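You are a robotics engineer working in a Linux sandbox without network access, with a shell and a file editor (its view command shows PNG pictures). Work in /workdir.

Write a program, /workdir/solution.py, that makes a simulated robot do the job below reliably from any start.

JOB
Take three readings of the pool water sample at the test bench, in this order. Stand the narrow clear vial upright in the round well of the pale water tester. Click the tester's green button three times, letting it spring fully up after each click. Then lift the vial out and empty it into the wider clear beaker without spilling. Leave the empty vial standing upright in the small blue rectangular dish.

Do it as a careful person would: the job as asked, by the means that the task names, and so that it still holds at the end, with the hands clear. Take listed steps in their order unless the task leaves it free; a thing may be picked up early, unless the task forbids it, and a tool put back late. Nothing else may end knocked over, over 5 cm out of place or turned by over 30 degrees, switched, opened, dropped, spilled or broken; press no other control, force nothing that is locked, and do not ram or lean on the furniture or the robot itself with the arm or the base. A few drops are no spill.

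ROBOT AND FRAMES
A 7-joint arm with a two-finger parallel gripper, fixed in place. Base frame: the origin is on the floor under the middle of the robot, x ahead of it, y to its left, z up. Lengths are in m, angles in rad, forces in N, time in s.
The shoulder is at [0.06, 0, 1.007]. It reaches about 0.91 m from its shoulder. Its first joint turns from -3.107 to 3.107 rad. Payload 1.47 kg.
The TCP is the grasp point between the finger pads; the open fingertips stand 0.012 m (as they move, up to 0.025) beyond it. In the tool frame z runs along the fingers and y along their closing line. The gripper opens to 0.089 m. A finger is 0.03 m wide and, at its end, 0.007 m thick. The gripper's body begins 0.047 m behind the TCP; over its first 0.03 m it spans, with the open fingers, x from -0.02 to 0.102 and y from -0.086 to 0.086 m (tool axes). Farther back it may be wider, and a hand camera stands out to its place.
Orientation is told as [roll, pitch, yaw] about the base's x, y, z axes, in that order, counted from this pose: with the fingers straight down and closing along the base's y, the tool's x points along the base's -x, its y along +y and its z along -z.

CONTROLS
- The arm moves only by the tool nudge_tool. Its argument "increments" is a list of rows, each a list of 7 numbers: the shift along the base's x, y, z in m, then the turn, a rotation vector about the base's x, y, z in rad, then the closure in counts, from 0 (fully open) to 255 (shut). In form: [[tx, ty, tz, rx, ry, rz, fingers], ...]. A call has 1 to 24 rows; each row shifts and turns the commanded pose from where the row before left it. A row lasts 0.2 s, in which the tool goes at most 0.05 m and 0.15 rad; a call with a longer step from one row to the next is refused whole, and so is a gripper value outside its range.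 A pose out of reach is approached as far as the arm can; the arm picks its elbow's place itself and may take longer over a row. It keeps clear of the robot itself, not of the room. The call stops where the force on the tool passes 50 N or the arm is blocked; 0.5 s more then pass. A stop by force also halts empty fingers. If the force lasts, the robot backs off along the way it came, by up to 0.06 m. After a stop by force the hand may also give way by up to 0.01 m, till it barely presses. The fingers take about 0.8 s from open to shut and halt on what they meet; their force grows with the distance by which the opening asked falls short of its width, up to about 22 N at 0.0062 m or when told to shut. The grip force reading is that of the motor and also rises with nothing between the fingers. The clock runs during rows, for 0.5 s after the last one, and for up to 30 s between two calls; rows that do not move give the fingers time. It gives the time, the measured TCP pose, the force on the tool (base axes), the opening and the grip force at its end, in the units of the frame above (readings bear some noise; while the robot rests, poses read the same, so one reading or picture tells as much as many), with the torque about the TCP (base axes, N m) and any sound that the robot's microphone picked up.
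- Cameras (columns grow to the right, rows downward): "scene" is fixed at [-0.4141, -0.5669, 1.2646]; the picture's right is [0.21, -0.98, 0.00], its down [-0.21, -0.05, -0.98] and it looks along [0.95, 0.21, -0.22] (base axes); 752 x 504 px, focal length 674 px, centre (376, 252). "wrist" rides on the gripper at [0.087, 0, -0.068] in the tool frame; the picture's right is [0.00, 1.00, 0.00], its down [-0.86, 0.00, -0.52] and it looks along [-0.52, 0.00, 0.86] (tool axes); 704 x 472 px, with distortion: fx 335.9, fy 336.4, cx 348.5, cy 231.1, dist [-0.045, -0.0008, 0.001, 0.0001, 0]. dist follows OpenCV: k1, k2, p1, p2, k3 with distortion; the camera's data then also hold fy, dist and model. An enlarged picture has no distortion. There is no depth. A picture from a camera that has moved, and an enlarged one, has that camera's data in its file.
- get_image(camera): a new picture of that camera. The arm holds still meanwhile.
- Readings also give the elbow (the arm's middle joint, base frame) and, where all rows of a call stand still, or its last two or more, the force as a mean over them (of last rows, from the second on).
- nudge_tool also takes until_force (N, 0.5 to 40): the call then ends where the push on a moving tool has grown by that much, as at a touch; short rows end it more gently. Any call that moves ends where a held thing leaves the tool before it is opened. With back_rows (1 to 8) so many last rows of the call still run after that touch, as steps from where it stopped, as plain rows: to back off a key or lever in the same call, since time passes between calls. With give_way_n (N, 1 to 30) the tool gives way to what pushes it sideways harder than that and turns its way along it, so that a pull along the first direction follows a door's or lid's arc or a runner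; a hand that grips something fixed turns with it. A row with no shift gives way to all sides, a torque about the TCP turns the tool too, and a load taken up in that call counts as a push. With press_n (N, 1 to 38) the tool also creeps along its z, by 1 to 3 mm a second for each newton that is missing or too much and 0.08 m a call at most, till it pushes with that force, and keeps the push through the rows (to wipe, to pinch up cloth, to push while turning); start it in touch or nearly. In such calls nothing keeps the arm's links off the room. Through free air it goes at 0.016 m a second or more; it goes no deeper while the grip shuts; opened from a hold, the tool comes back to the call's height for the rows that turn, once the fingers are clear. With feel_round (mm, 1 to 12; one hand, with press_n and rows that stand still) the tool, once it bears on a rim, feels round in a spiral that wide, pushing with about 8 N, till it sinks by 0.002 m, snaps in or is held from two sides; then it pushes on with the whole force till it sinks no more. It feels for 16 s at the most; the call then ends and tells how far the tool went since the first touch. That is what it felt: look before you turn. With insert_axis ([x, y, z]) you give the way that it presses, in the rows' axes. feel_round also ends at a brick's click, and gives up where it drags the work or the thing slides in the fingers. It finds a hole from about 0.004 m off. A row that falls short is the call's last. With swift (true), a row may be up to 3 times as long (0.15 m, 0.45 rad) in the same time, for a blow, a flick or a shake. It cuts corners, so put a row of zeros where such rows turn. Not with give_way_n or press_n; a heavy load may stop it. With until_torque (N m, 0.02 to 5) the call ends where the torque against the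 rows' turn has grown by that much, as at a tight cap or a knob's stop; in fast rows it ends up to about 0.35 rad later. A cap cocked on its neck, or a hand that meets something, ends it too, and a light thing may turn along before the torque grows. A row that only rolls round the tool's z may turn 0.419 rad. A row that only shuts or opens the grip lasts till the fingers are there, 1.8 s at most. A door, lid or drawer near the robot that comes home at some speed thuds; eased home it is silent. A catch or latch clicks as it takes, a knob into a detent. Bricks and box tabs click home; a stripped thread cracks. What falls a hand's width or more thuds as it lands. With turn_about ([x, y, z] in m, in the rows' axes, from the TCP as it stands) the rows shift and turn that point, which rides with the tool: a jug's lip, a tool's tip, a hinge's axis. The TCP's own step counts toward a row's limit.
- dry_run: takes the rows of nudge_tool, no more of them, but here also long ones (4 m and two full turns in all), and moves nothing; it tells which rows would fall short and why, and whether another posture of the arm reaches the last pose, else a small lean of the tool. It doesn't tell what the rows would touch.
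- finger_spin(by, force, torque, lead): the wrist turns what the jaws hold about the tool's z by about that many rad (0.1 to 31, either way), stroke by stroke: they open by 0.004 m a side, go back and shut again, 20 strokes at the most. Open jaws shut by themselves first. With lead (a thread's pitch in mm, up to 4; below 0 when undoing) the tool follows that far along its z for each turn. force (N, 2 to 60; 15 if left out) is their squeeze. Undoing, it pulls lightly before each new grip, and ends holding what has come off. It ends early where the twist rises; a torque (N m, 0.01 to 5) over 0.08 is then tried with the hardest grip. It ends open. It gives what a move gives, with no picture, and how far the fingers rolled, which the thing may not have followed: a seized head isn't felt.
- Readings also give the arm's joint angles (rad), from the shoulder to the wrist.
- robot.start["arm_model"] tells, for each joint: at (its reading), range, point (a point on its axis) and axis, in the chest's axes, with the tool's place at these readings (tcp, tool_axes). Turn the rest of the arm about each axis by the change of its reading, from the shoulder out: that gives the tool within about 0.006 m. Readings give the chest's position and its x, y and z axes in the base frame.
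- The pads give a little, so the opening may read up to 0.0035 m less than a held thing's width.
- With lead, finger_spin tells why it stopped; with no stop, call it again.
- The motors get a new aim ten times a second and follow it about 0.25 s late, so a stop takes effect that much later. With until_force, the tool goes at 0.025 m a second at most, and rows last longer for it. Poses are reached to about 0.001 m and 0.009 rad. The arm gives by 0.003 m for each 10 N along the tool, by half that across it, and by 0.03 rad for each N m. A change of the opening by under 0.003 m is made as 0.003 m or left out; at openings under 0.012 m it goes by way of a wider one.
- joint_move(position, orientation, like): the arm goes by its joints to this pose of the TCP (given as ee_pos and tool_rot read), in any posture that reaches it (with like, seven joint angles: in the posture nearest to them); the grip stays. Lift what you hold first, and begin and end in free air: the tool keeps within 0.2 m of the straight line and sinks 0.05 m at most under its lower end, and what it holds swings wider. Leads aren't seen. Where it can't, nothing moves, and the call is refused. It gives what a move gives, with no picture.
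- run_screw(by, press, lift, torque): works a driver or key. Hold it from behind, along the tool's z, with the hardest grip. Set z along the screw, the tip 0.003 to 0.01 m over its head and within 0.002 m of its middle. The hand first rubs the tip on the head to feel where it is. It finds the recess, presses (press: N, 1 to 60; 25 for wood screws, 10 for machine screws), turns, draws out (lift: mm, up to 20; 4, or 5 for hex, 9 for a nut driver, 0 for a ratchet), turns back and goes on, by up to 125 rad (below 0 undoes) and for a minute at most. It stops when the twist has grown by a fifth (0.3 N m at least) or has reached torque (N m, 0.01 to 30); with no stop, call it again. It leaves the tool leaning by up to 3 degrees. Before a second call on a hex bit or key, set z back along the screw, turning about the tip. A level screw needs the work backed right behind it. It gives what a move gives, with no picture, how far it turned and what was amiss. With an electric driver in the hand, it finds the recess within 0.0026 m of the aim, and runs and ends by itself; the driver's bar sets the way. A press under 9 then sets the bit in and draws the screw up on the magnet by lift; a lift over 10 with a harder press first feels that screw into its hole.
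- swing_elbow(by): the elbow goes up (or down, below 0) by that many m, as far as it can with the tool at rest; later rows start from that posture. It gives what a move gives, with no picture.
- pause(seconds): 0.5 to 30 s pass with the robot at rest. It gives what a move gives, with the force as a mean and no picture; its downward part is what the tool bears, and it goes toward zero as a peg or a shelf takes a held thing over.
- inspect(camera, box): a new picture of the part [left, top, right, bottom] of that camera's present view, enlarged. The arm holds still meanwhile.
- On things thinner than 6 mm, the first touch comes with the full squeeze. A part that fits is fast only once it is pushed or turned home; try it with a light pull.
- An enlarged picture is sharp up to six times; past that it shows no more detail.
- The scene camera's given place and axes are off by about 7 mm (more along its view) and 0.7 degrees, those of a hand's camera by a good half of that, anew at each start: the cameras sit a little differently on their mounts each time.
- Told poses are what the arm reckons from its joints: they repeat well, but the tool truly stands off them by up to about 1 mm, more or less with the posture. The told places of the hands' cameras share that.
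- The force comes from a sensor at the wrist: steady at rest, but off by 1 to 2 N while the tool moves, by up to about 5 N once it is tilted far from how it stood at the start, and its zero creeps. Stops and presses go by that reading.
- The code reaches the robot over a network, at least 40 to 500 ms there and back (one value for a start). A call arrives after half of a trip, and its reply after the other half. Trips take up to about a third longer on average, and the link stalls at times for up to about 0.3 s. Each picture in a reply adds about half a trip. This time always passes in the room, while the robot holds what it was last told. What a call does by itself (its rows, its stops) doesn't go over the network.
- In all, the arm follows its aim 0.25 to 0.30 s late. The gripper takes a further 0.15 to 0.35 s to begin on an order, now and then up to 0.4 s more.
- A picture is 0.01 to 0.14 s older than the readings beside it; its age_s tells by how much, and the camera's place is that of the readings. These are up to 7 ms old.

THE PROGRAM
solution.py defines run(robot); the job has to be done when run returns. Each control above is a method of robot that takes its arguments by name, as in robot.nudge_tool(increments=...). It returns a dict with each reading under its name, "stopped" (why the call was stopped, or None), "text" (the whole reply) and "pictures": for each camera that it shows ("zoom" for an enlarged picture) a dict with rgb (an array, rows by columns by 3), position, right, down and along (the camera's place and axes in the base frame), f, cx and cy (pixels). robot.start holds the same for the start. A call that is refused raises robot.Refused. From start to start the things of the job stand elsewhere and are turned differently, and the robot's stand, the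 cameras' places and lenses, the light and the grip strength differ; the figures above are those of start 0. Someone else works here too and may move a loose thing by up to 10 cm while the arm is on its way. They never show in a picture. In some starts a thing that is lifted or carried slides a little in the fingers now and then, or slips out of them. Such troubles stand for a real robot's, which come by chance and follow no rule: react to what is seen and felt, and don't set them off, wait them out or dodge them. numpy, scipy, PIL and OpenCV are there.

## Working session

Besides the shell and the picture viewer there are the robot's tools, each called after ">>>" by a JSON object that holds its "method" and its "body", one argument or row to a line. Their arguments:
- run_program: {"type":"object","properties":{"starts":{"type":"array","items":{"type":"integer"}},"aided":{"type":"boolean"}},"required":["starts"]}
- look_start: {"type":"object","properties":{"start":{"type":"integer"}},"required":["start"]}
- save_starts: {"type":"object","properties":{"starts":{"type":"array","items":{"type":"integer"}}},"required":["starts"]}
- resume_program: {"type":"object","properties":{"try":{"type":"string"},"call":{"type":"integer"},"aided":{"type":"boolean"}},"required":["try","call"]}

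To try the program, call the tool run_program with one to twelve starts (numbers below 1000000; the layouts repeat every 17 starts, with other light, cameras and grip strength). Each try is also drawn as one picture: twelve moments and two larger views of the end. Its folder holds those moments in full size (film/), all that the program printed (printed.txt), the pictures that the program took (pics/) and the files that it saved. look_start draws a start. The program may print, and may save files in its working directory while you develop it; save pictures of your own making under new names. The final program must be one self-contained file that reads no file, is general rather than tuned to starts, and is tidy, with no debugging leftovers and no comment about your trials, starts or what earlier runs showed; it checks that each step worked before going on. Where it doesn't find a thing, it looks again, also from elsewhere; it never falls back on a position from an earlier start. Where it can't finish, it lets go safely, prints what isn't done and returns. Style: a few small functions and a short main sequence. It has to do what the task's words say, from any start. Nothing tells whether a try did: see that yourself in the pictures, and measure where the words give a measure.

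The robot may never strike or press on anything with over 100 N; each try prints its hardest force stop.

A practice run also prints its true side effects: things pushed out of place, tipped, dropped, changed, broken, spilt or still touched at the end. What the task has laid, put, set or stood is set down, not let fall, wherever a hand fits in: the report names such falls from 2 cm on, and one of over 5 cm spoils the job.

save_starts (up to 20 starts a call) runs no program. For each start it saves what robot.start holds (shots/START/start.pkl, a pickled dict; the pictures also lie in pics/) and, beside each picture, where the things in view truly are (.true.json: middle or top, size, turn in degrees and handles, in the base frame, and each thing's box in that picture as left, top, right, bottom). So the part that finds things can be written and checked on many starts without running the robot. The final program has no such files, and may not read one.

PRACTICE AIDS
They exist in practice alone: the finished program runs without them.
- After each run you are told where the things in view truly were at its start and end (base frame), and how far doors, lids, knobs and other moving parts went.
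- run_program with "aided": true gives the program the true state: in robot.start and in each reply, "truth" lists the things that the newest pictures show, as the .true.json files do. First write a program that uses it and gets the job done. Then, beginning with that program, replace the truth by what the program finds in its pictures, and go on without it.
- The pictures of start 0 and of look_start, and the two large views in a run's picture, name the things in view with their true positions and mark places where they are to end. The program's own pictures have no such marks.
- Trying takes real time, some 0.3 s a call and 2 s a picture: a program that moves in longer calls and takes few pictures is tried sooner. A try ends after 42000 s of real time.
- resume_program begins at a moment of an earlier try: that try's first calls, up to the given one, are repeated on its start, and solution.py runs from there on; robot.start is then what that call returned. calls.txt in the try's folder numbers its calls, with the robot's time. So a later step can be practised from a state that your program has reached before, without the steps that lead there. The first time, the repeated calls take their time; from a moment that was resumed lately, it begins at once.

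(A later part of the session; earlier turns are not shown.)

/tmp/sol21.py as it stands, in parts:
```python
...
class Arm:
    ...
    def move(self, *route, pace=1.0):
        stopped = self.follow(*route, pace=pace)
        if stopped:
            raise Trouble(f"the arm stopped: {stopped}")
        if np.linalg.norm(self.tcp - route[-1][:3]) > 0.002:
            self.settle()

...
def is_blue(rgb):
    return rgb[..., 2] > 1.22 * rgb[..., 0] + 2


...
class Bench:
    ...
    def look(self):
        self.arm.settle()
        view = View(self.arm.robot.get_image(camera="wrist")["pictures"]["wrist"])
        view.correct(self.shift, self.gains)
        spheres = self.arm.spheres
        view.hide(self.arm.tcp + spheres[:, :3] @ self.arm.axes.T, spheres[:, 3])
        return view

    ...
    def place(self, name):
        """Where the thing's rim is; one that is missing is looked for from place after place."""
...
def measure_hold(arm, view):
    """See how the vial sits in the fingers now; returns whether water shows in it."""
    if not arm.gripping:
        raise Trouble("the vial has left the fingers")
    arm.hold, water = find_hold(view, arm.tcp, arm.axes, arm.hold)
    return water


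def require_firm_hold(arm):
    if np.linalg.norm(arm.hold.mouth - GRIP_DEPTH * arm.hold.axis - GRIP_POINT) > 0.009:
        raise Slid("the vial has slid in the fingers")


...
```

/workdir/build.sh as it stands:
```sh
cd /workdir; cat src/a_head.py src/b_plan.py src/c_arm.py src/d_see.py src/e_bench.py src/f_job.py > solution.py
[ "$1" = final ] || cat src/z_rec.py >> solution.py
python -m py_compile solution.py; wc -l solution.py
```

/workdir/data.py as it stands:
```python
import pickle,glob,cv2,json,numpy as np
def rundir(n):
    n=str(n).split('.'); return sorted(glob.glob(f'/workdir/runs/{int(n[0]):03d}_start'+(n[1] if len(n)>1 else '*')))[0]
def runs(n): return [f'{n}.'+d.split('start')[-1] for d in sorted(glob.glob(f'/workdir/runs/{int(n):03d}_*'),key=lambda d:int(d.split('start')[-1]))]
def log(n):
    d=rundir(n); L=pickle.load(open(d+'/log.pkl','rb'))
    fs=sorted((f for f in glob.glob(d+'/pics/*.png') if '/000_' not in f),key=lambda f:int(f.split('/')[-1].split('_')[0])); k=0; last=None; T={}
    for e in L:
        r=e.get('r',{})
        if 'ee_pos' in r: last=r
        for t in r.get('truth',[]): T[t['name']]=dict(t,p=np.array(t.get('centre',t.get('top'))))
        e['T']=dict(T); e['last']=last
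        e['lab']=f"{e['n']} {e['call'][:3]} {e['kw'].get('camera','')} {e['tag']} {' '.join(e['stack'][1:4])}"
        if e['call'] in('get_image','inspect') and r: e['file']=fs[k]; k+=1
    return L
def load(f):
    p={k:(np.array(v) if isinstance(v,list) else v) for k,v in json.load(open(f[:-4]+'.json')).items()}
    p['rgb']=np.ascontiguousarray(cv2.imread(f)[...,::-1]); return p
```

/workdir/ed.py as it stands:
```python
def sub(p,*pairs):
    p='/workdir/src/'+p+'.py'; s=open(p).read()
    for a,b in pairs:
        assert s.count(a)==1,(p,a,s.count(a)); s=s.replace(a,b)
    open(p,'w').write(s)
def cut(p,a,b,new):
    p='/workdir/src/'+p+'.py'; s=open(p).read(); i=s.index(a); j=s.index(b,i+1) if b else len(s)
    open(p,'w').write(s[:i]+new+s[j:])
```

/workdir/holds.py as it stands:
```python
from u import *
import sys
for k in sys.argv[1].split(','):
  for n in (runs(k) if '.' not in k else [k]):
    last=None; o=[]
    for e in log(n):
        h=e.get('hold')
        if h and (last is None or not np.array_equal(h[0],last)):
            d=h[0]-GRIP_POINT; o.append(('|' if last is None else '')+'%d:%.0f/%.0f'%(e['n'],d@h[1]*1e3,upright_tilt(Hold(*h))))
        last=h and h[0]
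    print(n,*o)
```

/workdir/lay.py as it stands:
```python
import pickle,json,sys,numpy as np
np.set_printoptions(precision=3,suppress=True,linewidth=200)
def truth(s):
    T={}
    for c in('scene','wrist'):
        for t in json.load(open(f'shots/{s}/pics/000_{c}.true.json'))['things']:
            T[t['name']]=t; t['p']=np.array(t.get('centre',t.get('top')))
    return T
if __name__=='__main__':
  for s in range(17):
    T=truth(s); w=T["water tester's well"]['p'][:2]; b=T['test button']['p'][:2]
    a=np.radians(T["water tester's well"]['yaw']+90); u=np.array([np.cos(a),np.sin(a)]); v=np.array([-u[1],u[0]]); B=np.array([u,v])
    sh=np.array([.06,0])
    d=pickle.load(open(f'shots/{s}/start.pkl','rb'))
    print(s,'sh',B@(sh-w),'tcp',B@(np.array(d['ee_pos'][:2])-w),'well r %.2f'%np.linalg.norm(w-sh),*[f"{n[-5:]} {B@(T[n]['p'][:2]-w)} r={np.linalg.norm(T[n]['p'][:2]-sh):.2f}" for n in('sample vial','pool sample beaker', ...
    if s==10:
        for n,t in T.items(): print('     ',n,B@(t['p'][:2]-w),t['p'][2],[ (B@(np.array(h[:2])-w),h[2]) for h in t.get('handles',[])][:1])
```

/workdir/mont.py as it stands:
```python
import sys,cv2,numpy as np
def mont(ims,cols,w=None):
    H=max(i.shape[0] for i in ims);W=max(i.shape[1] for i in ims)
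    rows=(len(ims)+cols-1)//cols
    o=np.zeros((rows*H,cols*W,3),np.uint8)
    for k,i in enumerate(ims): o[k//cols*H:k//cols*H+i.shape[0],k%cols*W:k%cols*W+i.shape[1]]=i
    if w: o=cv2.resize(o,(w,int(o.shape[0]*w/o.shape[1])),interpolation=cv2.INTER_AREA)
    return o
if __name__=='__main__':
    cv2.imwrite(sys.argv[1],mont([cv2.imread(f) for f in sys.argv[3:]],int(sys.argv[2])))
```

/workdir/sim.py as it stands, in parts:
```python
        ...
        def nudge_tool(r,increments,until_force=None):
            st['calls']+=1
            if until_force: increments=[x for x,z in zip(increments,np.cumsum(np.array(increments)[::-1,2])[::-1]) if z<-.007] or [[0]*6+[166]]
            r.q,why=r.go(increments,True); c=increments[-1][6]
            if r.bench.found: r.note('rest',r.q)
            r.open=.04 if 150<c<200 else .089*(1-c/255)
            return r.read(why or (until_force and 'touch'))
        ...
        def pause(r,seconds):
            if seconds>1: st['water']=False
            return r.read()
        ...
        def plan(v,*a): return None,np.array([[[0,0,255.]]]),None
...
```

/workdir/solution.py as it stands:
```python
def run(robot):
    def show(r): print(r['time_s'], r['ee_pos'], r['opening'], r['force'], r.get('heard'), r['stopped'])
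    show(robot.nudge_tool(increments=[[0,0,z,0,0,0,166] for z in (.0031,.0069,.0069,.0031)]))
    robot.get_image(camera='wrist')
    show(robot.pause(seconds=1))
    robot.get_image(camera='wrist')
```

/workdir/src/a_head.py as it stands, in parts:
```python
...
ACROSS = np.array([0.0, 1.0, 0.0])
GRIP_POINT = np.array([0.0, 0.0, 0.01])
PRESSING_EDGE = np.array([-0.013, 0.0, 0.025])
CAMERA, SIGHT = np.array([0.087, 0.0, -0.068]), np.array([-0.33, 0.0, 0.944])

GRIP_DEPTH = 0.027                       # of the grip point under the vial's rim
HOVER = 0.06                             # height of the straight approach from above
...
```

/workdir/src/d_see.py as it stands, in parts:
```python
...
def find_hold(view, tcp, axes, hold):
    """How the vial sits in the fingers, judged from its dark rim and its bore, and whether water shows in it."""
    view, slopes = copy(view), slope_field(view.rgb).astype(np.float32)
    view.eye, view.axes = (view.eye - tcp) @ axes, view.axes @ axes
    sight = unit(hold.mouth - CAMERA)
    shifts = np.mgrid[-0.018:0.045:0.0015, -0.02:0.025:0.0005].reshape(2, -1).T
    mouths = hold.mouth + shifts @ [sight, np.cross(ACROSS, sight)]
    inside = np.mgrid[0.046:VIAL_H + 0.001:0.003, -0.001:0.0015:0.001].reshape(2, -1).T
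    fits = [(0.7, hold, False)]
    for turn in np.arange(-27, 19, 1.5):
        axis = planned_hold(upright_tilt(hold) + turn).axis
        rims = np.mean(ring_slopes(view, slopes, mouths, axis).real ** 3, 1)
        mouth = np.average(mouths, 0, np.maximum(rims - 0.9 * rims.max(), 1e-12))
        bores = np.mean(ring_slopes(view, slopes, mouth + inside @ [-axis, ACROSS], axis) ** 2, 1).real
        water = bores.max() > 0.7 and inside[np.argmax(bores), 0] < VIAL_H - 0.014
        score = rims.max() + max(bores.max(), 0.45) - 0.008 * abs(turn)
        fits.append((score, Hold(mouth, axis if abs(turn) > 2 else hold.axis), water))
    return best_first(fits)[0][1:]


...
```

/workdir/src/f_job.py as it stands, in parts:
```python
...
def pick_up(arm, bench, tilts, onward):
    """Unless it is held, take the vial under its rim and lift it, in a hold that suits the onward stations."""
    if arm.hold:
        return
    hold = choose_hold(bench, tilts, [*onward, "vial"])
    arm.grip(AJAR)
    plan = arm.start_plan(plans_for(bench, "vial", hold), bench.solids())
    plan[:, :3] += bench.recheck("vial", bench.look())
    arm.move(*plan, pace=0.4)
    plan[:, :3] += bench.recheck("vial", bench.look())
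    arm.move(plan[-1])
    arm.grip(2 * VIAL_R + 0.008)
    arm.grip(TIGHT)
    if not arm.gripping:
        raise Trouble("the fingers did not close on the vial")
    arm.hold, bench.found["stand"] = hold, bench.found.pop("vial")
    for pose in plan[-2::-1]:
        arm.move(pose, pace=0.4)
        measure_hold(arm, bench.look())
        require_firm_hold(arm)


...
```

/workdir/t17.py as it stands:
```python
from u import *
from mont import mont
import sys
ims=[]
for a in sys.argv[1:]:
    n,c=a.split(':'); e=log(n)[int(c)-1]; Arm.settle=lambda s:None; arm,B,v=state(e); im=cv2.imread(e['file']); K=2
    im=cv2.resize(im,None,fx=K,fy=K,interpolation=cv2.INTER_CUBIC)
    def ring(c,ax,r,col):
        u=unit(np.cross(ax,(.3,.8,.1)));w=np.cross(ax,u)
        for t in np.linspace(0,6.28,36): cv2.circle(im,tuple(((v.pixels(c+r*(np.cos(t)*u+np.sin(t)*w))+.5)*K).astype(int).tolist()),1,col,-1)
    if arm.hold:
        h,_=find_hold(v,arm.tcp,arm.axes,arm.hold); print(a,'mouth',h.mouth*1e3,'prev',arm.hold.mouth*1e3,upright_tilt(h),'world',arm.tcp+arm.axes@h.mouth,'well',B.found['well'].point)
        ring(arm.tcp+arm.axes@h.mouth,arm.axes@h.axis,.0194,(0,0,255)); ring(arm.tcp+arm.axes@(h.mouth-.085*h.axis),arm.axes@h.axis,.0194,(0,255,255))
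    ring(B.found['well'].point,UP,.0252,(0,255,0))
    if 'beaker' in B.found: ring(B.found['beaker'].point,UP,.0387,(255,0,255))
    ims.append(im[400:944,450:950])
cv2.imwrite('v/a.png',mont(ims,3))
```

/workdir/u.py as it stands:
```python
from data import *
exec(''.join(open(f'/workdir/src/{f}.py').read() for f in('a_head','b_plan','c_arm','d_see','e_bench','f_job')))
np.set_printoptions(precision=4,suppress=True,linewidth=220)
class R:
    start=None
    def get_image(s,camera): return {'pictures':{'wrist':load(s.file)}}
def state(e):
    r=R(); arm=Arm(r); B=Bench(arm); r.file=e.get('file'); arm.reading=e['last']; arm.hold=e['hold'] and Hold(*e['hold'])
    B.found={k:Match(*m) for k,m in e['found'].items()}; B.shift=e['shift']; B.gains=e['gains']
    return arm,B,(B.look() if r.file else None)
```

```bash
cd /workdir && python -c "import mujoco" 2>&1 | tail -1; cat > mkslip.py <<'E'
import sys
f,d,c,step=map(float,sys.argv[1:5])
open('solution.py','w').write(f'''
import numpy as np
def run(robot):
    def show(r): print(r['time_s'], r['ee_pos'], r['opening'], r['grip_force'], r.get('heard'), r['stopped'])
    p=np.array(robot.pause(seconds=.5)['ee_pos']); u=p[:2]-(.06,0); u/=np.linalg.norm(u)
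    robot.nudge_tool(increments=[[*(u*{f}/1e3).tolist(),-{d}/1e3,0,0,0,60]]+[[0,0,0,0,0,0,60]]*2)
    robot.nudge_tool(increments=[[0,0,0,0,0,0,117]]*4)
    show(robot.nudge_tool(increments=[[0,0,0,0,0,0,{c}]]*4))
    robot.get_image(camera='wrist')
    show(robot.nudge_tool(increments=[[0,0,{step}/1e3,0,0,0,{c}]]*int(72/{step})))
    r=robot.get_image(camera='wrist'); print([t.get('centre') for t in r.get('truth',[]) if 'vial' in t['name']])
''')
E
python mkslip.py 2.8 3 166 3
```

```text
(no output)
```

>>> {"method": "resume_program", "body": {
  "try": "021_start124",
  "call": 39,
  "aided": true
}}

```text
start 124: the program ran to its end; ended at 75 s after 7 calls; force stops 0; side effects: none; picture: runs/023_start124/film.png
truly, at the start (base frame, m): sample vial middle [0.289, 0.79, 0.923], turned -11.0 degrees; water tester's well top [0.336, 0.576, 0.895], turned -45.0 degrees; test button middle [0.258, 0.498, 0.925], slid to -0.0 (shut 0.0, open 0.004); pool sample beaker middle [0.415, 0.646, 0.925], turned -34.0 degrees; reagent dish middle [0.622, 0.615, 0.885], turned -37.0 degrees
truly, at the end (base frame, m): sample vial middle [0.295, 0.789, 0.923], turned 0.0 degrees; water tester's well top [0.336, 0.576, 0.895], turned -45.0 degrees; test button middle [0.258, 0.498, 0.925], slid to -0.0 (shut 0.0, open 0.004); pool sample beaker middle [0.415, 0.646, 0.925], turned -34.0 degrees; reagent dish middle [0.622, 0.615, 0.885], turned -37.0 degrees; unions drawer middle [0.366, 0.832, 1.264], slid to 0.0 (shut 0.0, open 0.121); corks drawer middle [0.253, 0.945, 1.264], slid to 0.0 (shut 0.0, open 0.121); caps drawer middle [0.366, 0.832, 1.364], slid to 0.0 (shut 0.0, open 0.121); empty drink can middle [0.089, 1.085,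 0.917], turned 45.0 degrees; can press lever middle [-0.043, 0.961, 1.072], turned to -0.0 degrees (shut 0.0, open 80.0); pins drawer middle [0.139, 1.058, 1.264], slid to 0.0 (shut 0.0, open 0.121); empty drink can middle [0.042, 1.132, 0.917], turned 45.0 degrees
truly, parts that move: test button slides from 0 (shut) to 4 (open) mm: -0 at the start, -0 to -0 on the way, -0 at the end; unions drawer slides from 0 (shut) to 121 (open) mm: 0 at the start, 0 to 0 on the way, 0 at the end; caps drawer slides from 0 (shut) to 121 (open) mm: 0 at the start, 0 to 0 on the way, 0 at the end; corks drawer slides from 0 (shut) to 121 (open) mm: 0 at the start, 0 to 0 on the way, 0 at the end; can press lever turns from 0 (shut) to 80 (open) degrees: -0 at the start, -0 to -0 on the way, -0 at the end; pins drawer slides from 0 (shut) to 121 (open) mm: 0 at the start, 0 to 0 on the way, 0 at the end
69.2 [0.2873, 0.7875, 0.9427] 0.0401 18.6 None None
74.5 [0.2875, 0.7876, 1.0056] 0.0309 0.2 None stopped in row 21: the held thing left the tool; the commanded pose is now the measured one
[[0.295, 0.789, 0.923]]
```

```bash
cd /workdir && python mkslip.py 2.8 3 150 3
```

```text
(no output)
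```

>>> {"method": "resume_program", "body": {
  "try": "021_start124",
  "call": 39,
  "aided": true
}}

```text
start 124: the program ran to its end; ended at 80 s after 7 calls; force stops 0; side effects: vial is still touched; picture: runs/024_start124/film.png
truly, at the start (base frame, m): sample vial middle [0.289, 0.79, 0.923], turned -11.0 degrees; water tester's well top [0.336, 0.576, 0.895], turned -45.0 degrees; test button middle [0.258, 0.498, 0.925], slid to -0.0 (shut 0.0, open 0.004); pool sample beaker middle [0.415, 0.646, 0.925], turned -34.0 degrees; reagent dish middle [0.622, 0.615, 0.885], turned -37.0 degrees
truly, at the end (base frame, m): sample vial middle [0.289, 0.791, 0.994], turned -11.0 degrees; water tester's well top [0.336, 0.576, 0.895], turned -45.0 degrees; test button middle [0.258, 0.498, 0.925], slid to -0.0 (shut 0.0, open 0.004); pool sample beaker middle [0.415, 0.646, 0.925], turned -34.0 degrees; reagent dish middle [0.622, 0.615, 0.885], turned -37.0 degrees; unions drawer middle [0.366, 0.832, 1.264], slid to 0.0 (shut 0.0, open 0.121); corks drawer middle [0.253, 0.945, 1.264], slid to 0.0 (shut 0.0, open 0.121); caps drawer middle [0.366, 0.832, 1.364], slid to 0.0 (shut 0.0, open 0.121); empty drink can middle [0.089, 1.085, 0.917], turned 45.0 degrees; can press lever middle [-0.043, 0.961, 1.072], turned to -0.0 degrees (shut 0.0, open 80.0); pins drawer middle [0.139, 1.058, 1.264], slid to 0.0 (shut 0.0, open 0.121); empty drink can middle [0.042, 1.132, 0.917], turned 45.0 degrees
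truly, parts that move: test button slides from 0 (shut) to 4 (open) mm: -0 at the start, -0 to -0 on the way, -0 at the end; unions drawer slides from 0 (shut) to 121 (open) mm: 0 at the start, 0 to 0 on the way, 0 at the end; corks drawer slides from 0 (shut) to 121 (open) mm: 0 at the start, 0 to 0 on the way, 0 at the end; can press lever turns from 0 (shut) to 80 (open) degrees: -0 at the start, -0 to -0 on the way, -0 at the end; caps drawer slides from 0 (shut) to 121 (open) mm: 0 at the start, 0 to 0 on the way, 0 at the end; pins drawer slides from 0 (shut) to 121 (open) mm: 0 at the start, 0 to 0 on the way, 0 at the end
73.6 [0.2872, 0.7876, 0.9426] 0.0401 6.3 None None
79.8 [0.2876, 0.7878, 1.0148] 0.0401 7.1 None None
[[0.289, 0.791, 0.994]]
```

```bash
cd /workdir && python mkslip.py 0 0 166 3
```

```text
(no output)
```

>>> {"method": "resume_program", "body": {
  "try": "021_start124",
  "call": 39,
  "aided": true
}}

```text
start 124: the program ran to its end; ended at 74 s after 7 calls; force stops 0; side effects: none; picture: runs/025_start124/film.png
truly, at the start (base frame, m): sample vial middle [0.289, 0.79, 0.923], turned -11.0 degrees; water tester's well top [0.336, 0.576, 0.895], turned -45.0 degrees; test button middle [0.258, 0.498, 0.925], slid to -0.0 (shut 0.0, open 0.004); pool sample beaker middle [0.415, 0.646, 0.925], turned -34.0 degrees; reagent dish middle [0.622, 0.615, 0.885], turned -37.0 degrees
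truly, at the end (base frame, m): sample vial middle [0.292, 0.791, 0.923], turned -3.0 degrees; water tester's well top [0.336, 0.576, 0.895], turned -45.0 degrees; test button middle [0.258, 0.498, 0.925], slid to -0.0 (shut 0.0, open 0.004); pool sample beaker middle [0.415, 0.646, 0.925], turned -34.0 degrees; reagent dish middle [0.622, 0.615, 0.885], turned -37.0 degrees; unions drawer middle [0.366, 0.832, 1.264], slid to 0.0 (shut 0.0, open 0.121); corks drawer middle [0.253, 0.945, 1.264], slid to 0.0 (shut 0.0, open 0.121); empty drink can middle [0.089, 1.085, 0.917], turned 45.0 degrees; caps drawer middle [0.366, 0.832, 1.364], slid to 0.0 (shut 0.0, open 0.121); can press lever middle [-0.043, 0.961, 1.072], turned to -0.0 degrees (shut 0.0, open 80.0); pins drawer middle [0.139, 1.058, 1.264], slid to 0.0 (shut 0.0, open 0.121); empty drink can middle [0.042, 1.132, 0.917], turned 45.0 degrees
truly, parts that move: test button slides from 0 (shut) to 4 (open) mm: -0 at the start, -0 to -0 on the way, -0 at the end; unions drawer slides from 0 (shut) to 121 (open) mm: 0 at the start, 0 to 0 on the way, 0 at the end; corks drawer slides from 0 (shut) to 121 (open) mm: 0 at the start, 0 to 0 on the way, 0 at the end; can press lever turns from 0 (shut) to 80 (open) degrees: -0 at the start, -0 to -0 on the way, -0 at the end; caps drawer slides from 0 (shut) to 121 (open) mm: 0 at the start, 0 to 0 on the way, 0 at the end; pins drawer slides from 0 (shut) to 121 (open) mm: 0 at the start, 0 to 0 on the way, 0 at the end
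69.2 [0.2862, 0.7848, 0.9461] 0.0405 19.2 None None
73.8 [0.2869, 0.7854, 0.9973] 0.0309 0.1 None stopped in row 17: the held thing left the tool; the commanded pose is now the measured one
[[0.292, 0.791, 0.923]]
```

```bash
cd /workdir && python mkslip.py 2.8 20 166 3
```

```text
(no output)
```

>>> {"method": "resume_program", "body": {
  "try": "021_start124",
  "call": 39,
  "aided": true
}}

```text
start 124: the program ran to its end; ended at 76 s after 7 calls; force stops 0; side effects: vial is still touched; picture: runs/026_start124/film.png
truly, at the start (base frame, m): sample vial middle [0.289, 0.79, 0.923], turned -11.0 degrees; water tester's well top [0.336, 0.576, 0.895], turned -45.0 degrees; test button middle [0.258, 0.498, 0.925], slid to -0.0 (shut 0.0, open 0.004); pool sample beaker middle [0.415, 0.646, 0.925], turned -34.0 degrees; reagent dish middle [0.622, 0.615, 0.885], turned -37.0 degrees
truly, at the end (base frame, m): sample vial middle [0.289, 0.791, 0.994], turned -11.0 degrees; water tester's well top [0.336, 0.576, 0.895], turned -45.0 degrees; test button middle [0.258, 0.498, 0.925], slid to -0.0 (shut 0.0, open 0.004); pool sample beaker middle [0.415, 0.646, 0.925], turned -34.0 degrees; reagent dish middle [0.622, 0.615, 0.885], turned -37.0 degrees; unions drawer middle [0.366, 0.832, 1.264], slid to 0.0 (shut 0.0, open 0.121); corks drawer middle [0.253, 0.945, 1.264], slid to 0.0 (shut 0.0, open 0.121); empty drink can middle [0.089, 1.085, 0.917], turned 45.0 degrees; caps drawer middle [0.366, 0.832, 1.364], slid to 0.0 (shut 0.0, open 0.121); can press lever middle [-0.043, 0.961, 1.072], turned to -0.0 degrees (shut 0.0, open 80.0); pins drawer middle [0.139, 1.058, 1.264], slid to 0.0 (shut 0.0, open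 0.121); empty drink can middle [0.042, 1.132, 0.917], turned 45.0 degrees
truly, parts that move: test button slides from 0 (shut) to 4 (open) mm: -0 at the start, -0 to -0 on the way, -0 at the end; unions drawer slides from 0 (shut) to 121 (open) mm: 0 at the start, 0 to 0 on the way, 0 at the end; corks drawer slides from 0 (shut) to 121 (open) mm: 0 at the start, 0 to 0 on the way, 0 at the end; can press lever turns from 0 (shut) to 80 (open) degrees: -0 at the start, -0 to -0 on the way, -0 at the end; caps drawer slides from 0 (shut) to 121 (open) mm: 0 at the start, 0 to 0 on the way, 0 at the end; pins drawer slides from 0 (shut) to 121 (open) mm: 0 at the start, 0 to 0 on the way, 0 at the end
69.2 [0.2871, 0.7876, 0.9254] 0.0401 18.1 None None
75.3 [0.2877, 0.7879, 0.998] 0.0401 18.9 None None
[[0.289, 0.791, 0.995]]
```

```bash
cd /workdir && export OMP_NUM_THREADS=1 && python - <<'E'
from ed import *
sub('a_head',('''GRIP_POINT = np.array([0.0, 0.0, 0.01])
PRESSING_EDGE = np.array([-0.013, 0.0, 0.025])
''','''GRIP_POINT = np.array([-0.014, 0.0, 0.0235])    # between the pads' lowest corners, on the vial's axis
PRESSING_EDGE = np.array([-0.013, 0.0, 0.025])  # of the shut fingertips
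'''),('GRIP_DEPTH = 0.027                       # of the grip point under the vial\'s rim','GRIP_DEPTH = 0.049                       # of the grip point under the vial\'s rim: just clear of the well'))
sub('f_job',('''    for pose in plan[-2::-1]:
        arm.move(pose, pace=0.4)
        measure_hold(arm, bench.look())
        require_firm_hold(arm)
''','''    arm.move(plan[0], pace=0.15)
    measure_hold(arm, bench.look())
    require_firm_hold(arm)
'''))
sub('d_see',('-0.018:0.045:0.0015','-0.018:0.05:0.0015'))
E
sh build.sh; time python sim.py | cut -c1-200
```

```text
1000 solution.py
0 None t102 rest((0.051), 'empty_vial<one') full((0.051), 'empty_vial') way0.051 room0.096 q357 [0.91 1.32 2.09] ['Done.']
1 None t103 rest((0.048), 'start_plan<look_at') full((0.061), 'lower<set_down') way0.048 room0.12 q357 [0.33 1.47 1.68] ['Done.']
2 None t110 rest((0.06), 'start_plan<empty_vial') full((0.057), 'start_plan<empty_vial') way0.068 room0.161 q357 [0.85 1.43 2.05] ['Done.']
3 None t107 rest((0.065), 'lower<set_down') full((0.065), 'lower<set_down') way0.038 room0.119 q357 [1.33 1.5  1.98] ['Done.']
4 None t106 rest((0.074), 'lower<set_down') full((0.074), 'lower<set_down') way0.075 room0.095 q357 [0.83 1.47 1.96] ['Done.']
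5 None t103 rest((0.063), 'start_plan<look_at') full((0.059), 'start_plan<empty_vial') way0.063 room0.109 q357 [0.47 1.32 1.48] ['Done.']
6 None t106 rest((0.061), 'start_plan<look_at') full((0.062), 'empty_vial') way0.057 room0.132 q357 [0.76 1.15 1.69] ['Done.']
7 None t106 rest((0.06), 'start_plan<empty_vial') full((0.058), 'start_plan<empty_vial') way0.068 room0.091 q357 [0.87 1.61 1.46] ['Done.']
8 None t105 rest((0.067), 'grip<set_down') full((0.043), 'start_plan<empty_vial') way0.067 room0.09 q357 [2.67 1.35 1.93] ['Done.']
9 None t105 rest((0.048), 'start_plan<look_at') full((0.076), 'pick_up<empty_vial') way0.048 room0.087 q357 [0.35 1.5  1.87] ['Done.']
10 None t104 rest((0.066), 'grip<set_down') full((0.066), 'grip<set_down') way0.046 room0.093 q357 [0.95 1.29 1.42] ['Done.']
11 None t110 rest((0.061), 'grip<set_down') full((0.043), 'start_plan<empty_vial') way0.061 room0.118 q357 [1.34 1.59 1.86] ['Done.']
12 None t106 rest((0.049), 'empty_vial<one') full((0.049), 'empty_vial') way0.049 room0.108 q357 [0.78 0.97 2.03] ['Done.']
13 None t108 rest((0.066), 'lower<set_down') full((0.017), 'start_plan<empty_vial') way0.025 room0.082 q357 [1.38 1.65 2.09] ['Done.']
14 None t107 rest((0.066), 'grip<set_down') full((0.066), 'grip<set_down') way0.052 room0.103 q357 [1.19 1.18 1.64] ['Done.']
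15 None t106 rest((0.067), 'start_plan<empty_vial') full((0.057), 'start_plan<empty_vial') way0.07 room0.16 q357 [0.73 1.43 2.11] ['Done.']
16 None t104 rest((0.068), 'start_plan<look_at') full((0.073), 'empty_vial') way0.063 room0.131 q357 [0.49 1.23 1.76] ['Done.']
rest [48. 48. 60. 63.]
full [17.  37.8 51.  59. ]
way [25.  35.4 48.  57. ]
room [ 82.  86.  93. 108.]
q [[1.22 0.91 0.85 2.61 1.43 1.26 1.87]
 [2.26 1.2  1.64 2.74 1.62 1.39 2.1 ]] done 17 17
real	0m21.818s
user	0m40.565s
sys	0m0.099s
```

>>> {"method": "run_program", "body": {
  "starts": [170,171,172,173,174,175,176,177,183]
}}

```text
start 170: the program ran to its end; ended at 225 s after 119 calls; force stops 0; side effects: none; picture: runs/027_start170/film.png
truly, at the start (base frame, m): sample vial middle [0.451, -0.745, 0.923], turned 180.0 degrees; water tester's well top [0.42, -0.595, 0.895], turned 180.0 degrees; test button middle [0.42, -0.485, 0.925], slid to -0.0 (shut 0.0, open 0.004); pool sample beaker middle [0.564, -0.693, 0.925], turned 118.0 degrees; reagent dish middle [0.322, -0.331, 0.885], turned -69.0 degrees
truly, at the end (base frame, m): sample vial middle [0.322, -0.332, 0.927], turned -137.0 degrees; water tester's well top [0.42, -0.595, 0.895], turned 180.0 degrees; test button middle [0.42, -0.485, 0.925], slid to -0.0 (shut 0.0, open 0.004); pool sample beaker middle [0.564, -0.693, 0.925], turned 118.0 degrees; reagent dish middle [0.322, -0.331, 0.885], turned -69.0 degrees
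truly, parts that move: test button slides from 0 (shut) to 4 (open) mm: -0 at the start, -0 to 4 on the way, -0 at the end; reagent drawer slides from 0 (shut) to 361 (open) mm: 0 at the start, 0 to 0 on the way, 0 at the end; unions drawer slides from 0 (shut) to 121 (open) mm: 0 at the start, 0 to 0 on the way, 0 at the end; socket switch turns from -7 (shut) to 7 (open) degrees: -7 at the start, -7 to -7 on the way, -7 at the end; caps drawer slides from 0 (shut) to 121 (open) mm: 0 at the start, 0 to 0 on the way, 0 at the end; corks drawer slides from 0 (shut) to 121 (open) mm: 0 at the start, 0 to 0 on the way, 0 at the end; keys drawer slides from 0 (shut) to 121 (open) mm: 0 at the start, 0 to 0 on the way, 0 at the end; can press lever turns from 0 (shut) to 80 (open) degrees: -0 at the start, -0 to -0 on the way, -0 at the end
119 Done.

start 171: the program ran to its end; ended at 225 s after 119 calls; force stops 0; side effects: none; picture: runs/027_start171/film.png
truly, at the start (base frame, m): sample vial middle [0.567, -0.447, 0.923], turned -137.0 degrees; water tester's well top [0.435, -0.406, 0.895], turned -135.0 degrees; test button middle [0.357, -0.329, 0.925], slid to -0.0 (shut 0.0, open 0.004); pool sample beaker middle [0.697, -0.243, 0.925], turned -131.0 degrees; reagent dish middle [0.244, -0.711, 0.885], turned -86.0 degrees
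truly, at the end (base frame, m): sample vial middle [0.246, -0.711, 0.927], turned 177.0 degrees; water tester's well top [0.435, -0.406, 0.895], turned -135.0 degrees; test button middle [0.357, -0.329, 0.925], slid to -0.0 (shut 0.0, open 0.004); pool sample beaker middle [0.697, -0.243, 0.925], turned -131.0 degrees; reagent dish middle [0.244, -0.711, 0.885], turned -86.0 degrees
truly, parts that move: test button slides from 0 (shut) to 4 (open) mm: -0 at the start, -0 to 4 on the way, -0 at the end; unions drawer slides from 0 (shut) to 121 (open) mm: 0 at the start, 0 to 0 on the way, 0 at the end; caps drawer slides from 0 (shut) to 121 (open) mm: 0 at the start, 0 to 0 on the way, 0 at the end; corks drawer slides from 0 (shut) to 121 (open) mm: 0 at the start, 0 to 0 on the way, 0 at the end; keys drawer slides from 0 (shut) to 121 (open) mm: 0 at the start, 0 to 0 on the way, 0 at the end; pins drawer slides from 0 (shut) to 121 (open) mm: 0 at the start, 0 to 0 on the way, 0 at the end; can press lever turns from 0 (shut) to 80 (open) degrees: -0 at the start, -0 to -0 on the way, -0 at the end; bulbs drawer slides from 0 (shut) to 121 (open) mm: 0 at the start, 0 to 0 on the way, 0 at the end
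119 Done.

start 172: the program ran to its end; ended at 206 s after 122 calls; force stops 0; side effects: none; picture: runs/027_start172/film.png
truly, at the start (base frame, m): sample vial middle [0.238, 0.278, 0.923], turned 152.0 degrees; water tester's well top [0.477, 0.435, 0.895], turned -45.0 degrees; test button middle [0.4, 0.357, 0.925], slid to -0.0 (shut 0.0, open 0.004); pool sample beaker middle [0.393, 0.561, 0.925], turned 151.0 degrees; reagent dish middle [0.407, 0.165, 0.885], turned 19.0 degrees
truly, at the end (base frame, m): sample vial middle [0.407, 0.166, 0.927], turned 119.0 degrees; water tester's well top [0.477, 0.435, 0.895], turned -45.0 degrees; test button middle [0.4, 0.357, 0.925], slid to -0.0 (shut 0.0, open 0.004); pool sample beaker middle [0.393, 0.561, 0.925], turned 152.0 degrees; reagent dish middle [0.407, 0.165, 0.885], turned 19.0 degrees; golf trolley battery middle [0.708, 0.156, 0.945], turned -45.0 degrees
truly, parts that move: test button slides from 0 (shut) to 4 (open) mm: -0 at the start, -0 to 4 on the way, -0 at the end; unions drawer slides from 0 (shut) to 121 (open) mm: 0 at the start, 0 to 0 on the way, 0 at the end; caps drawer slides from 0 (shut) to 121 (open) mm: 0 at the start, 0 to 0 on the way, 0 at the end; reagent drawer slides from 0 (shut) to 361 (open) mm: 0 at the start, 0 to 0 on the way, 0 at the end; corks drawer slides from 0 (shut) to 121 (open) mm: 0 at the start, 0 to 0 on the way, 0 at the end; keys drawer slides from 0 (shut) to 121 (open) mm: 0 at the start, 0 to 0 on the way, 0 at the end; pins drawer slides from 0 (shut) to 121 (open) mm: 0 at the start, 0 to 0 on the way, 0 at the end; can press lever turns from 0 (shut) to 80 (open) degrees: -0 at the start, -0 to -0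 on the way, -0 at the end
122 Done.

start 173: the program ran to its end; ended at 227 s after 118 calls; force stops 0; side effects: none; picture: runs/027_start173/film.png
truly, at the start (base frame, m): sample vial middle [0.287, 0.585, 0.923], turned -7.0 degrees; water tester's well top [0.477, 0.435, 0.895], turned -45.0 degrees; test button middle [0.4, 0.357, 0.925], slid to -0.0 (shut 0.0, open 0.004); pool sample beaker middle [0.26, 0.752, 0.925], turned -108.0 degrees; reagent dish middle [0.75, 0.415, 0.885], turned 165.0 degrees
truly, at the end (base frame, m): sample vial middle [0.753, 0.414, 0.927], turned -94.0 degrees; water tester's well top [0.477, 0.435, 0.895], turned -45.0 degrees; test button middle [0.4, 0.357, 0.925], slid to -0.0 (shut 0.0, open 0.004); pool sample beaker middle [0.26, 0.752, 0.925], turned -108.0 degrees; reagent dish middle [0.75, 0.415, 0.885], turned 165.0 degrees; pH reducer bottle middle [0.706, 0.484, 1.47], turned -45.0 degrees
truly, parts that move: test button slides from 0 (shut) to 4 (open) mm: -0 at the start, -0 to 4 on the way, -0 at the end; unions drawer slides from 0 (shut) to 121 (open) mm: 0 at the start, 0 to 0 on the way, 0 at the end; caps drawer slides from 0 (shut) to 121 (open) mm: 0 at the start, 0 to 0 on the way, 0 at the end; corks drawer slides from 0 (shut) to 121 (open) mm: 0 at the start, 0 to 0 on the way, 0 at the end; keys drawer slides from 0 (shut) to 121 (open) mm: 0 at the start, 0 to 0 on the way, 0 at the end; hooks drawer slides from 0 (shut) to 121 (open) mm: 0 at the start, 0 to 0 on the way, 0 at the end; pins drawer slides from 0 (shut) to 121 (open) mm: 0 at the start, 0 to 0 on the way, 0 at the end; nuts drawer slides from 0 (shut) to 121 (open) mm: 0 at the start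, 0 to 0 on the way, 0 at the end
118 Done.

start 174: the program ran to its end; ended at 207 s after 121 calls; force stops 0; side effects: none; picture: runs/027_start174/film.png
truly, at the start (base frame, m): sample vial middle [0.215, 0.344, 0.923], turned -14.0 degrees; water tester's well top [0.619, 0.293, 0.895], turned -45.0 degrees; test button middle [0.541, 0.216, 0.925], slid to -0.0 (shut 0.0, open 0.004); pool sample beaker middle [0.654, 0.494, 0.925], turned -75.0 degrees; reagent dish middle [0.386, 0.116, 0.885], turned 178.0 degrees
truly, at the end (base frame, m): sample vial middle [0.387, 0.116, 0.927], turned 179.0 degrees; water tester's well top [0.619, 0.293, 0.895], turned -45.0 degrees; test button middle [0.541, 0.216, 0.925], slid to -0.0 (shut 0.0, open 0.004); pool sample beaker middle [0.654, 0.494, 0.925], turned -75.0 degrees; reagent dish middle [0.386, 0.116, 0.885], turned 178.0 degrees; unions drawer middle [0.648, 0.549, 1.264], slid to 0.0 (shut 0.0, open 0.121)
truly, parts that move: test button slides from 0 (shut) to 4 (open) mm: -0 at the start, -0 to 4 on the way, -0 at the end; unions drawer slides from 0 (shut) to 121 (open) mm: 0 at the start, 0 to 0 on the way, 0 at the end; caps drawer slides from 0 (shut) to 121 (open) mm: 0 at the start, 0 to 0 on the way, 0 at the end; corks drawer slides from 0 (shut) to 121 (open) mm: 0 at the start, 0 to 0 on the way, 0 at the end; keys drawer slides from 0 (shut) to 121 (open) mm: 0 at the start, 0 to 0 on the way, 0 at the end; can press lever turns from 0 (shut) to 80 (open) degrees: -0 at the start, -0 to -0 on the way, -0 at the end; pins drawer slides from 0 (shut) to 121 (open) mm: 0 at the start, 0 to 0 on the way, 0 at the end; bulbs drawer slides from 0 (shut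) to 121 (open) mm: 0 at the start, 0 to 0 on the way, 0 at the end
121 Done.

start 175: the program ran to its end; ended at 268 s after 151 calls; force stops 0; side effects: none; picture: runs/027_start175/film.png
truly, at the start (base frame, m): sample vial middle [0.289, 0.79, 0.923], turned -11.0 degrees; water tester's well top [0.336, 0.576, 0.895], turned -45.0 degrees; test button middle [0.258, 0.498, 0.925], slid to -0.0 (shut 0.0, open 0.004); pool sample beaker middle [0.415, 0.646, 0.925], turned -34.0 degrees; reagent dish middle [0.622, 0.615, 0.885], turned -37.0 degrees
truly, at the end (base frame, m): sample vial middle [0.622, 0.616, 0.927], turned -24.0 degrees; water tester's well top [0.336, 0.576, 0.895], turned -45.0 degrees; test button middle [0.258, 0.498, 0.925], slid to -0.0 (shut 0.0, open 0.004); pool sample beaker middle [0.415, 0.646, 0.925], turned -34.0 degrees; reagent dish middle [0.622, 0.615, 0.885], turned -37.0 degrees; pH reducer bottle middle [0.651, 0.535, 1.47], turned -24.0 degrees; pH reducer bottle middle [0.564, 0.625, 1.47], turned -45.0 degrees
truly, parts that move: test button slides from 0 (shut) to 4 (open) mm: -0 at the start, -0 to 4 on the way, -0 at the end; unions drawer slides from 0 (shut) to 121 (open) mm: 0 at the start, 0 to 0 on the way, 0 at the end; caps drawer slides from 0 (shut) to 121 (open) mm: 0 at the start, 0 to 0 on the way, 0 at the end; corks drawer slides from 0 (shut) to 121 (open) mm: 0 at the start, 0 to 0 on the way, 0 at the end; keys drawer slides from 0 (shut) to 121 (open) mm: 0 at the start, 0 to 0 on the way, 0 at the end; can press lever turns from 0 (shut) to 80 (open) degrees: -0 at the start, -0 to -0 on the way, -0 at the end; socket switch turns from -7 (shut) to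 7 (open) degrees: -7 at the start, -7 to -7 on the way, -7 at the end; second socket switch turns from -7 (shut) to 7 (open) degrees: 7 at the start, 7 to 7 on the way, 7 at the end
92 empty_vial: the vial has slid in the fingers
151 Done.

start 176: the program ran to its end; ended at 201 s after 119 calls; force stops 0; side effects: none; picture: runs/027_start176/film.png
truly, at the start (base frame, m): sample vial middle [0.563, -0.592, 0.923], turned 177.0 degrees; water tester's well top [0.32, -0.795, 0.895], turned 180.0 degrees; test button middle [0.32, -0.685, 0.925], slid to -0.0 (shut 0.0, open 0.004); pool sample beaker middle [0.656, -0.58, 0.925], turned -147.0 degrees; reagent dish middle [0.323, -0.514, 0.885], turned 134.0 degrees
truly, at the end (base frame, m): sample vial middle [0.32, -0.514, 0.927], turned 152.0 degrees; water tester's well top [0.32, -0.795, 0.895], turned 180.0 degrees; test button middle [0.32, -0.685, 0.925], slid to -0.0 (shut 0.0, open 0.004); pool sample beaker middle [0.656, -0.58, 0.925], turned -147.0 degrees; reagent dish middle [0.323, -0.514, 0.885], turned 134.0 degrees
truly, parts that move: test button slides from 0 (shut) to 4 (open) mm: -0 at the start, -0 to 4 on the way, -0 at the end; reagent drawer slides from 0 (shut) to 361 (open) mm: 0 at the start, 0 to 0 on the way, 0 at the end; unions drawer slides from 0 (shut) to 121 (open) mm: 0 at the start, 0 to 0 on the way, 0 at the end; can press lever turns from 0 (shut) to 80 (open) degrees: -0 at the start, -0 to -0 on the way, -0 at the end
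119 Done.

start 177: the program ran to its end; ended at 202 s after 119 calls; force stops 0; side effects: none; picture: runs/027_start177/film.png
truly, at the start (base frame, m): sample vial middle [0.784, 0.248, 0.923], turned 61.0 degrees; water tester's well top [0.718, -0.124, 0.895], turned -135.0 degrees; test button middle [0.64, -0.046, 0.925], slid to -0.0 (shut 0.0, open 0.004); pool sample beaker middle [0.65, 0.059, 0.925], turned 66.0 degrees; reagent dish middle [0.489, -0.075, 0.885], turned 87.0 degrees; golf trolley battery middle [0.407, -0.322, 0.945], turned -135.0 degrees
truly, at the end (base frame, m): sample vial middle [0.491, -0.076, 0.927], turned 81.0 degrees; water tester's well top [0.718, -0.124, 0.895], turned -135.0 degrees; test button middle [0.64, -0.046, 0.925], slid to -0.0 (shut 0.0, open 0.004); pool sample beaker middle [0.65, 0.059, 0.925], turned 66.0 degrees; reagent dish middle [0.489, -0.075, 0.885], turned 87.0 degrees; golf trolley battery middle [0.407, -0.322, 0.945], turned -135.0 degrees
truly, parts that move: test button slides from 0 (shut) to 4 (open) mm: -0 at the start, -0 to 4 on the way, -0 at the end; unions drawer slides from 0 (shut) to 121 (open) mm: 0 at the start, 0 to 0 on the way, 0 at the end; caps drawer slides from 0 (shut) to 121 (open) mm: 0 at the start, 0 to 0 on the way, 0 at the end; corks drawer slides from 0 (shut) to 121 (open) mm: 0 at the start, 0 to 0 on the way, 0 at the end; keys drawer slides from 0 (shut) to 121 (open) mm: 0 at the start, 0 to 0 on the way, 0 at the end; can press lever turns from 0 (shut) to 80 (open) degrees: -0 at the start, -0 to -0 on the way, -0 at the end; pins drawer slides from 0 (shut) to 121 (open) mm: 0 at the start, 0 to 0 on the way, 0 at the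 end
119 Done.

start 183: the program ran to its end; ended at 303 s after 174 calls; force stops 0; side effects: none; picture: runs/027_start183/film.png
truly, at the start (base frame, m): sample vial middle [0.667, -0.354, 0.923], turned -135.0 degrees; water tester's well top [0.364, -0.548, 0.895], turned -135.0 degrees; test button middle [0.287, -0.47, 0.925], slid to -0.0 (shut 0.0, open 0.004); pool sample beaker middle [0.579, -0.629, 0.925], turned 98.0 degrees; reagent dish middle [0.085, -0.816, 0.885], turned -124.0 degrees
truly, at the end (base frame, m): sample vial middle [0.086, -0.819, 0.927], turned 166.0 degrees; water tester's well top [0.364, -0.548, 0.895], turned -135.0 degrees; test button middle [0.287, -0.47, 0.925], slid to -0.0 (shut 0.0, open 0.004); pool sample beaker middle [0.579, -0.629, 0.925], turned 98.0 degrees; reagent dish middle [0.085, -0.816, 0.885], turned -124.0 degrees
truly, parts that move: test button slides from 0 (shut) to 4 (open) mm: -0 at the start, -0 to 4 on the way, -0 at the end; unions drawer slides from 0 (shut) to 121 (open) mm: 0 at the start, 0 to 0 on the way, 0 at the end; caps drawer slides from 0 (shut) to 121 (open) mm: 0 at the start, 0 to 0 on the way, 0 at the end; corks drawer slides from 0 (shut) to 121 (open) mm: 0 at the start, 0 to 0 on the way, 0 at the end; keys drawer slides from 0 (shut) to 121 (open) mm: 0 at the start, 0 to 0 on the way, 0 at the end; can press lever turns from 0 (shut) to 80 (open) degrees: -0 at the start, -0 to -0 on the way, -0 at the end; pins drawer slides from 0 (shut) to 121 (open) mm: 0 at the start, 0 to 0 on the way, 0 at the end; hooks drawer slides from 0 (shut) to 121 (open) mm: 0 at the start, 0 to 0 on the way, 0 at the end
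107 park_vial: the dish does not show under the vial
116 park_vial: the dish does not show under the vial
125 park_vial: the dish does not show under the vial
135 park_vial: the dish does not show under the vial
144 park_vial: the dish does not show under the vial
153 park_vial: the dish does not show under the vial
174 Done.
```

```bash
cd /workdir && export OMP_NUM_THREADS=1 && python holds.py 27; python - <<'E'
from u import *
Arm.settle=lambda s:None
for k in ('27','21','17','16'):
  o=[]
  for n in runs(k):
    for e in log(n):
        if 'file' in e and 'carry_to park' in e['lab']:
            arm,B,v=state(e); p=v.plan(B.place('dish'),.012,.001)[1]; o.append('%s:%d %.2f %.2f'%(n,e['n'],is_blue(p).mean(),np.median(p[...,2]/p[...,0])))
  print(*o,sep=' | ')
E
python t17.py 27.183:107 27.175:92 27.175:96 > /dev/null; python -c "
import cv2; im=cv2.imread('v/a.png'); cv2.imwrite('v/a.png',cv2.resize(im,None,fx=.7,fy=.7,interpolation=cv2.INTER_AREA))"
```

```text
27.170 |41:49/50 44:49/50 48:50/50 52:50/50 |83:49/50 86:49/50 91:50/50 99:49/50 103:48/50 107:50/50 112:48/50
27.171 |41:49/40 44:50/40 48:50/40 52:50/40 |83:49/45 86:50/45 91:50/45 99:50/45 104:50/45 108:50/45 112:50/45
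27.172 |42:49/40 45:50/40 50:50/40 54:50/40 |85:49/50 88:50/50 94:49/50 102:49/50 107:49/50 111:49/50 115:50/50
27.173 |41:49/40 44:50/40 48:51/40 52:51/40 |83:49/55 86:51/55 91:50/55 99:51/55 103:50/55 107:51/55 111:51/55
27.174 |42:49/40 45:51/40 49:51/40 53:51/43 |84:49/50 87:50/50 93:50/50 101:50/50 106:50/50 110:50/50 114:51/50
27.175 |41:49/40 44:49/40 49:49/40 53:50/40 |84:49/45 87:49/45 92:53/33 97:50/45 101:51/45 |116:49/45 119:49/45 124:50/45 132:48/45 136:50/45 140:50/45 144:49/45
27.176 |41:49/50 44:49/50 48:50/50 53:50/50 |84:49/45 87:50/45 92:50/45 100:47/45 104:47/45 108:45/36 112:44/36
27.177 |41:49/40 44:49/40 48:49/40 52:49/40 |83:49/45 86:50/45 92:50/45 100:50/45 104:50/45 108:49/45 112:49/45
27.183 |41:49/40 44:51/40 48:51/40 52:51/40 |83:49/60 86:51/60 91:48/55 99:54/66 104:54/66 108:51/62 113:51/62 117:51/62 122:54/68 126:51/62 132:51/62 136:51/62 141:50/59 145:51/62 150:51/62 154:51/62 159:49/57 163:51/62 167:51/62
27.170:106 1.00 1.69 | 27.171:107 1.00 1.76 | 27.172:110 1.00 1.56 | 27.173:106 1.00 1.45 | 27.174:109 1.00 1.62 | 27.175:139 1.00 1.51 | 27.176:107 0.79 1.60 | 27.177:107 1.00 1.64 | 27.183:107 0.55 1.81 | 27.183:116 0.35 1.03 | 27.183:125 0.64 2.46 | 27.183:135 0.33 1.03 | 27.183:144 0.66 1.63 | 27.183:153 0.35 1.03 | 27.183:162 0.83 1.62
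21.134:120 1.00 1.64 | 21.157:127 1.00 1.70 | 21.162:118 1.00 1.76 | 21.169:118 0.93 1.59
17.154:113 1.00 1.65 | 17.156:107 1.00 1.38 | 17.159:107 1.00 1.62 | 17.163:108 1.00 1.69 | 17.164:106 1.00 1.60 | 17.165:106 1.00 1.55 | 17.166:106 1.00 1.75 | 17.167:109 1.00 1.64 | 17.168:108 1.00 1.45 | 17.169:107 1.00 1.53 | 17.169:137 1.00 1.58
16.153:102 1.00 1.65 | 16.155:104 1.00 1.55 | 16.157:125 1.00 1.71 | 16.158:102 1.00 1.47 | 16.160:103 1.00 1.68 | 16.161:112 1.00 1.74Traceback (most recent call last):
  File "/workdir/t17.py", line 6, in <module>
    n,c=a.split(':'); e=log(n)[int(c)-1]; Arm.settle=lambda s:None; arm,B,v=state(e); im=cv2.imread(e['file']); K=2
                                                                                                    ~^^^^^^^^
KeyError: 'file'
```

View /workdir/v/a.png

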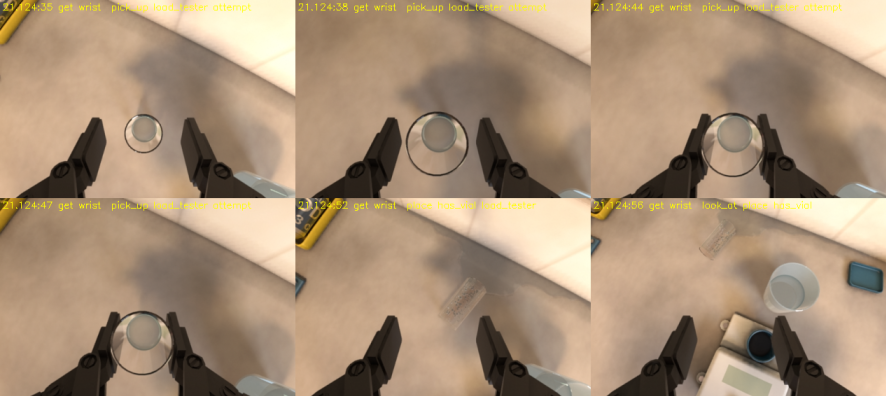

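```bash
cd /workdir && export OMP_NUM_THREADS=1 && sed -i "s/cv2.imwrite('v\/a.png',mont(ims,3))/cv2.imwrite('v\/a.png',mont([cv2.resize(i,None,fx=.7,fy=.7,interpolation=cv2.INTER_AREA) for i in ims],4))/" t17.py && python t17.py 27.183:107 27.183:116 27.183:125 27.183:162 27.175:91 27.175:96 27.176:107 27.176:111 > /dev/null
```

```text
(no output)
```

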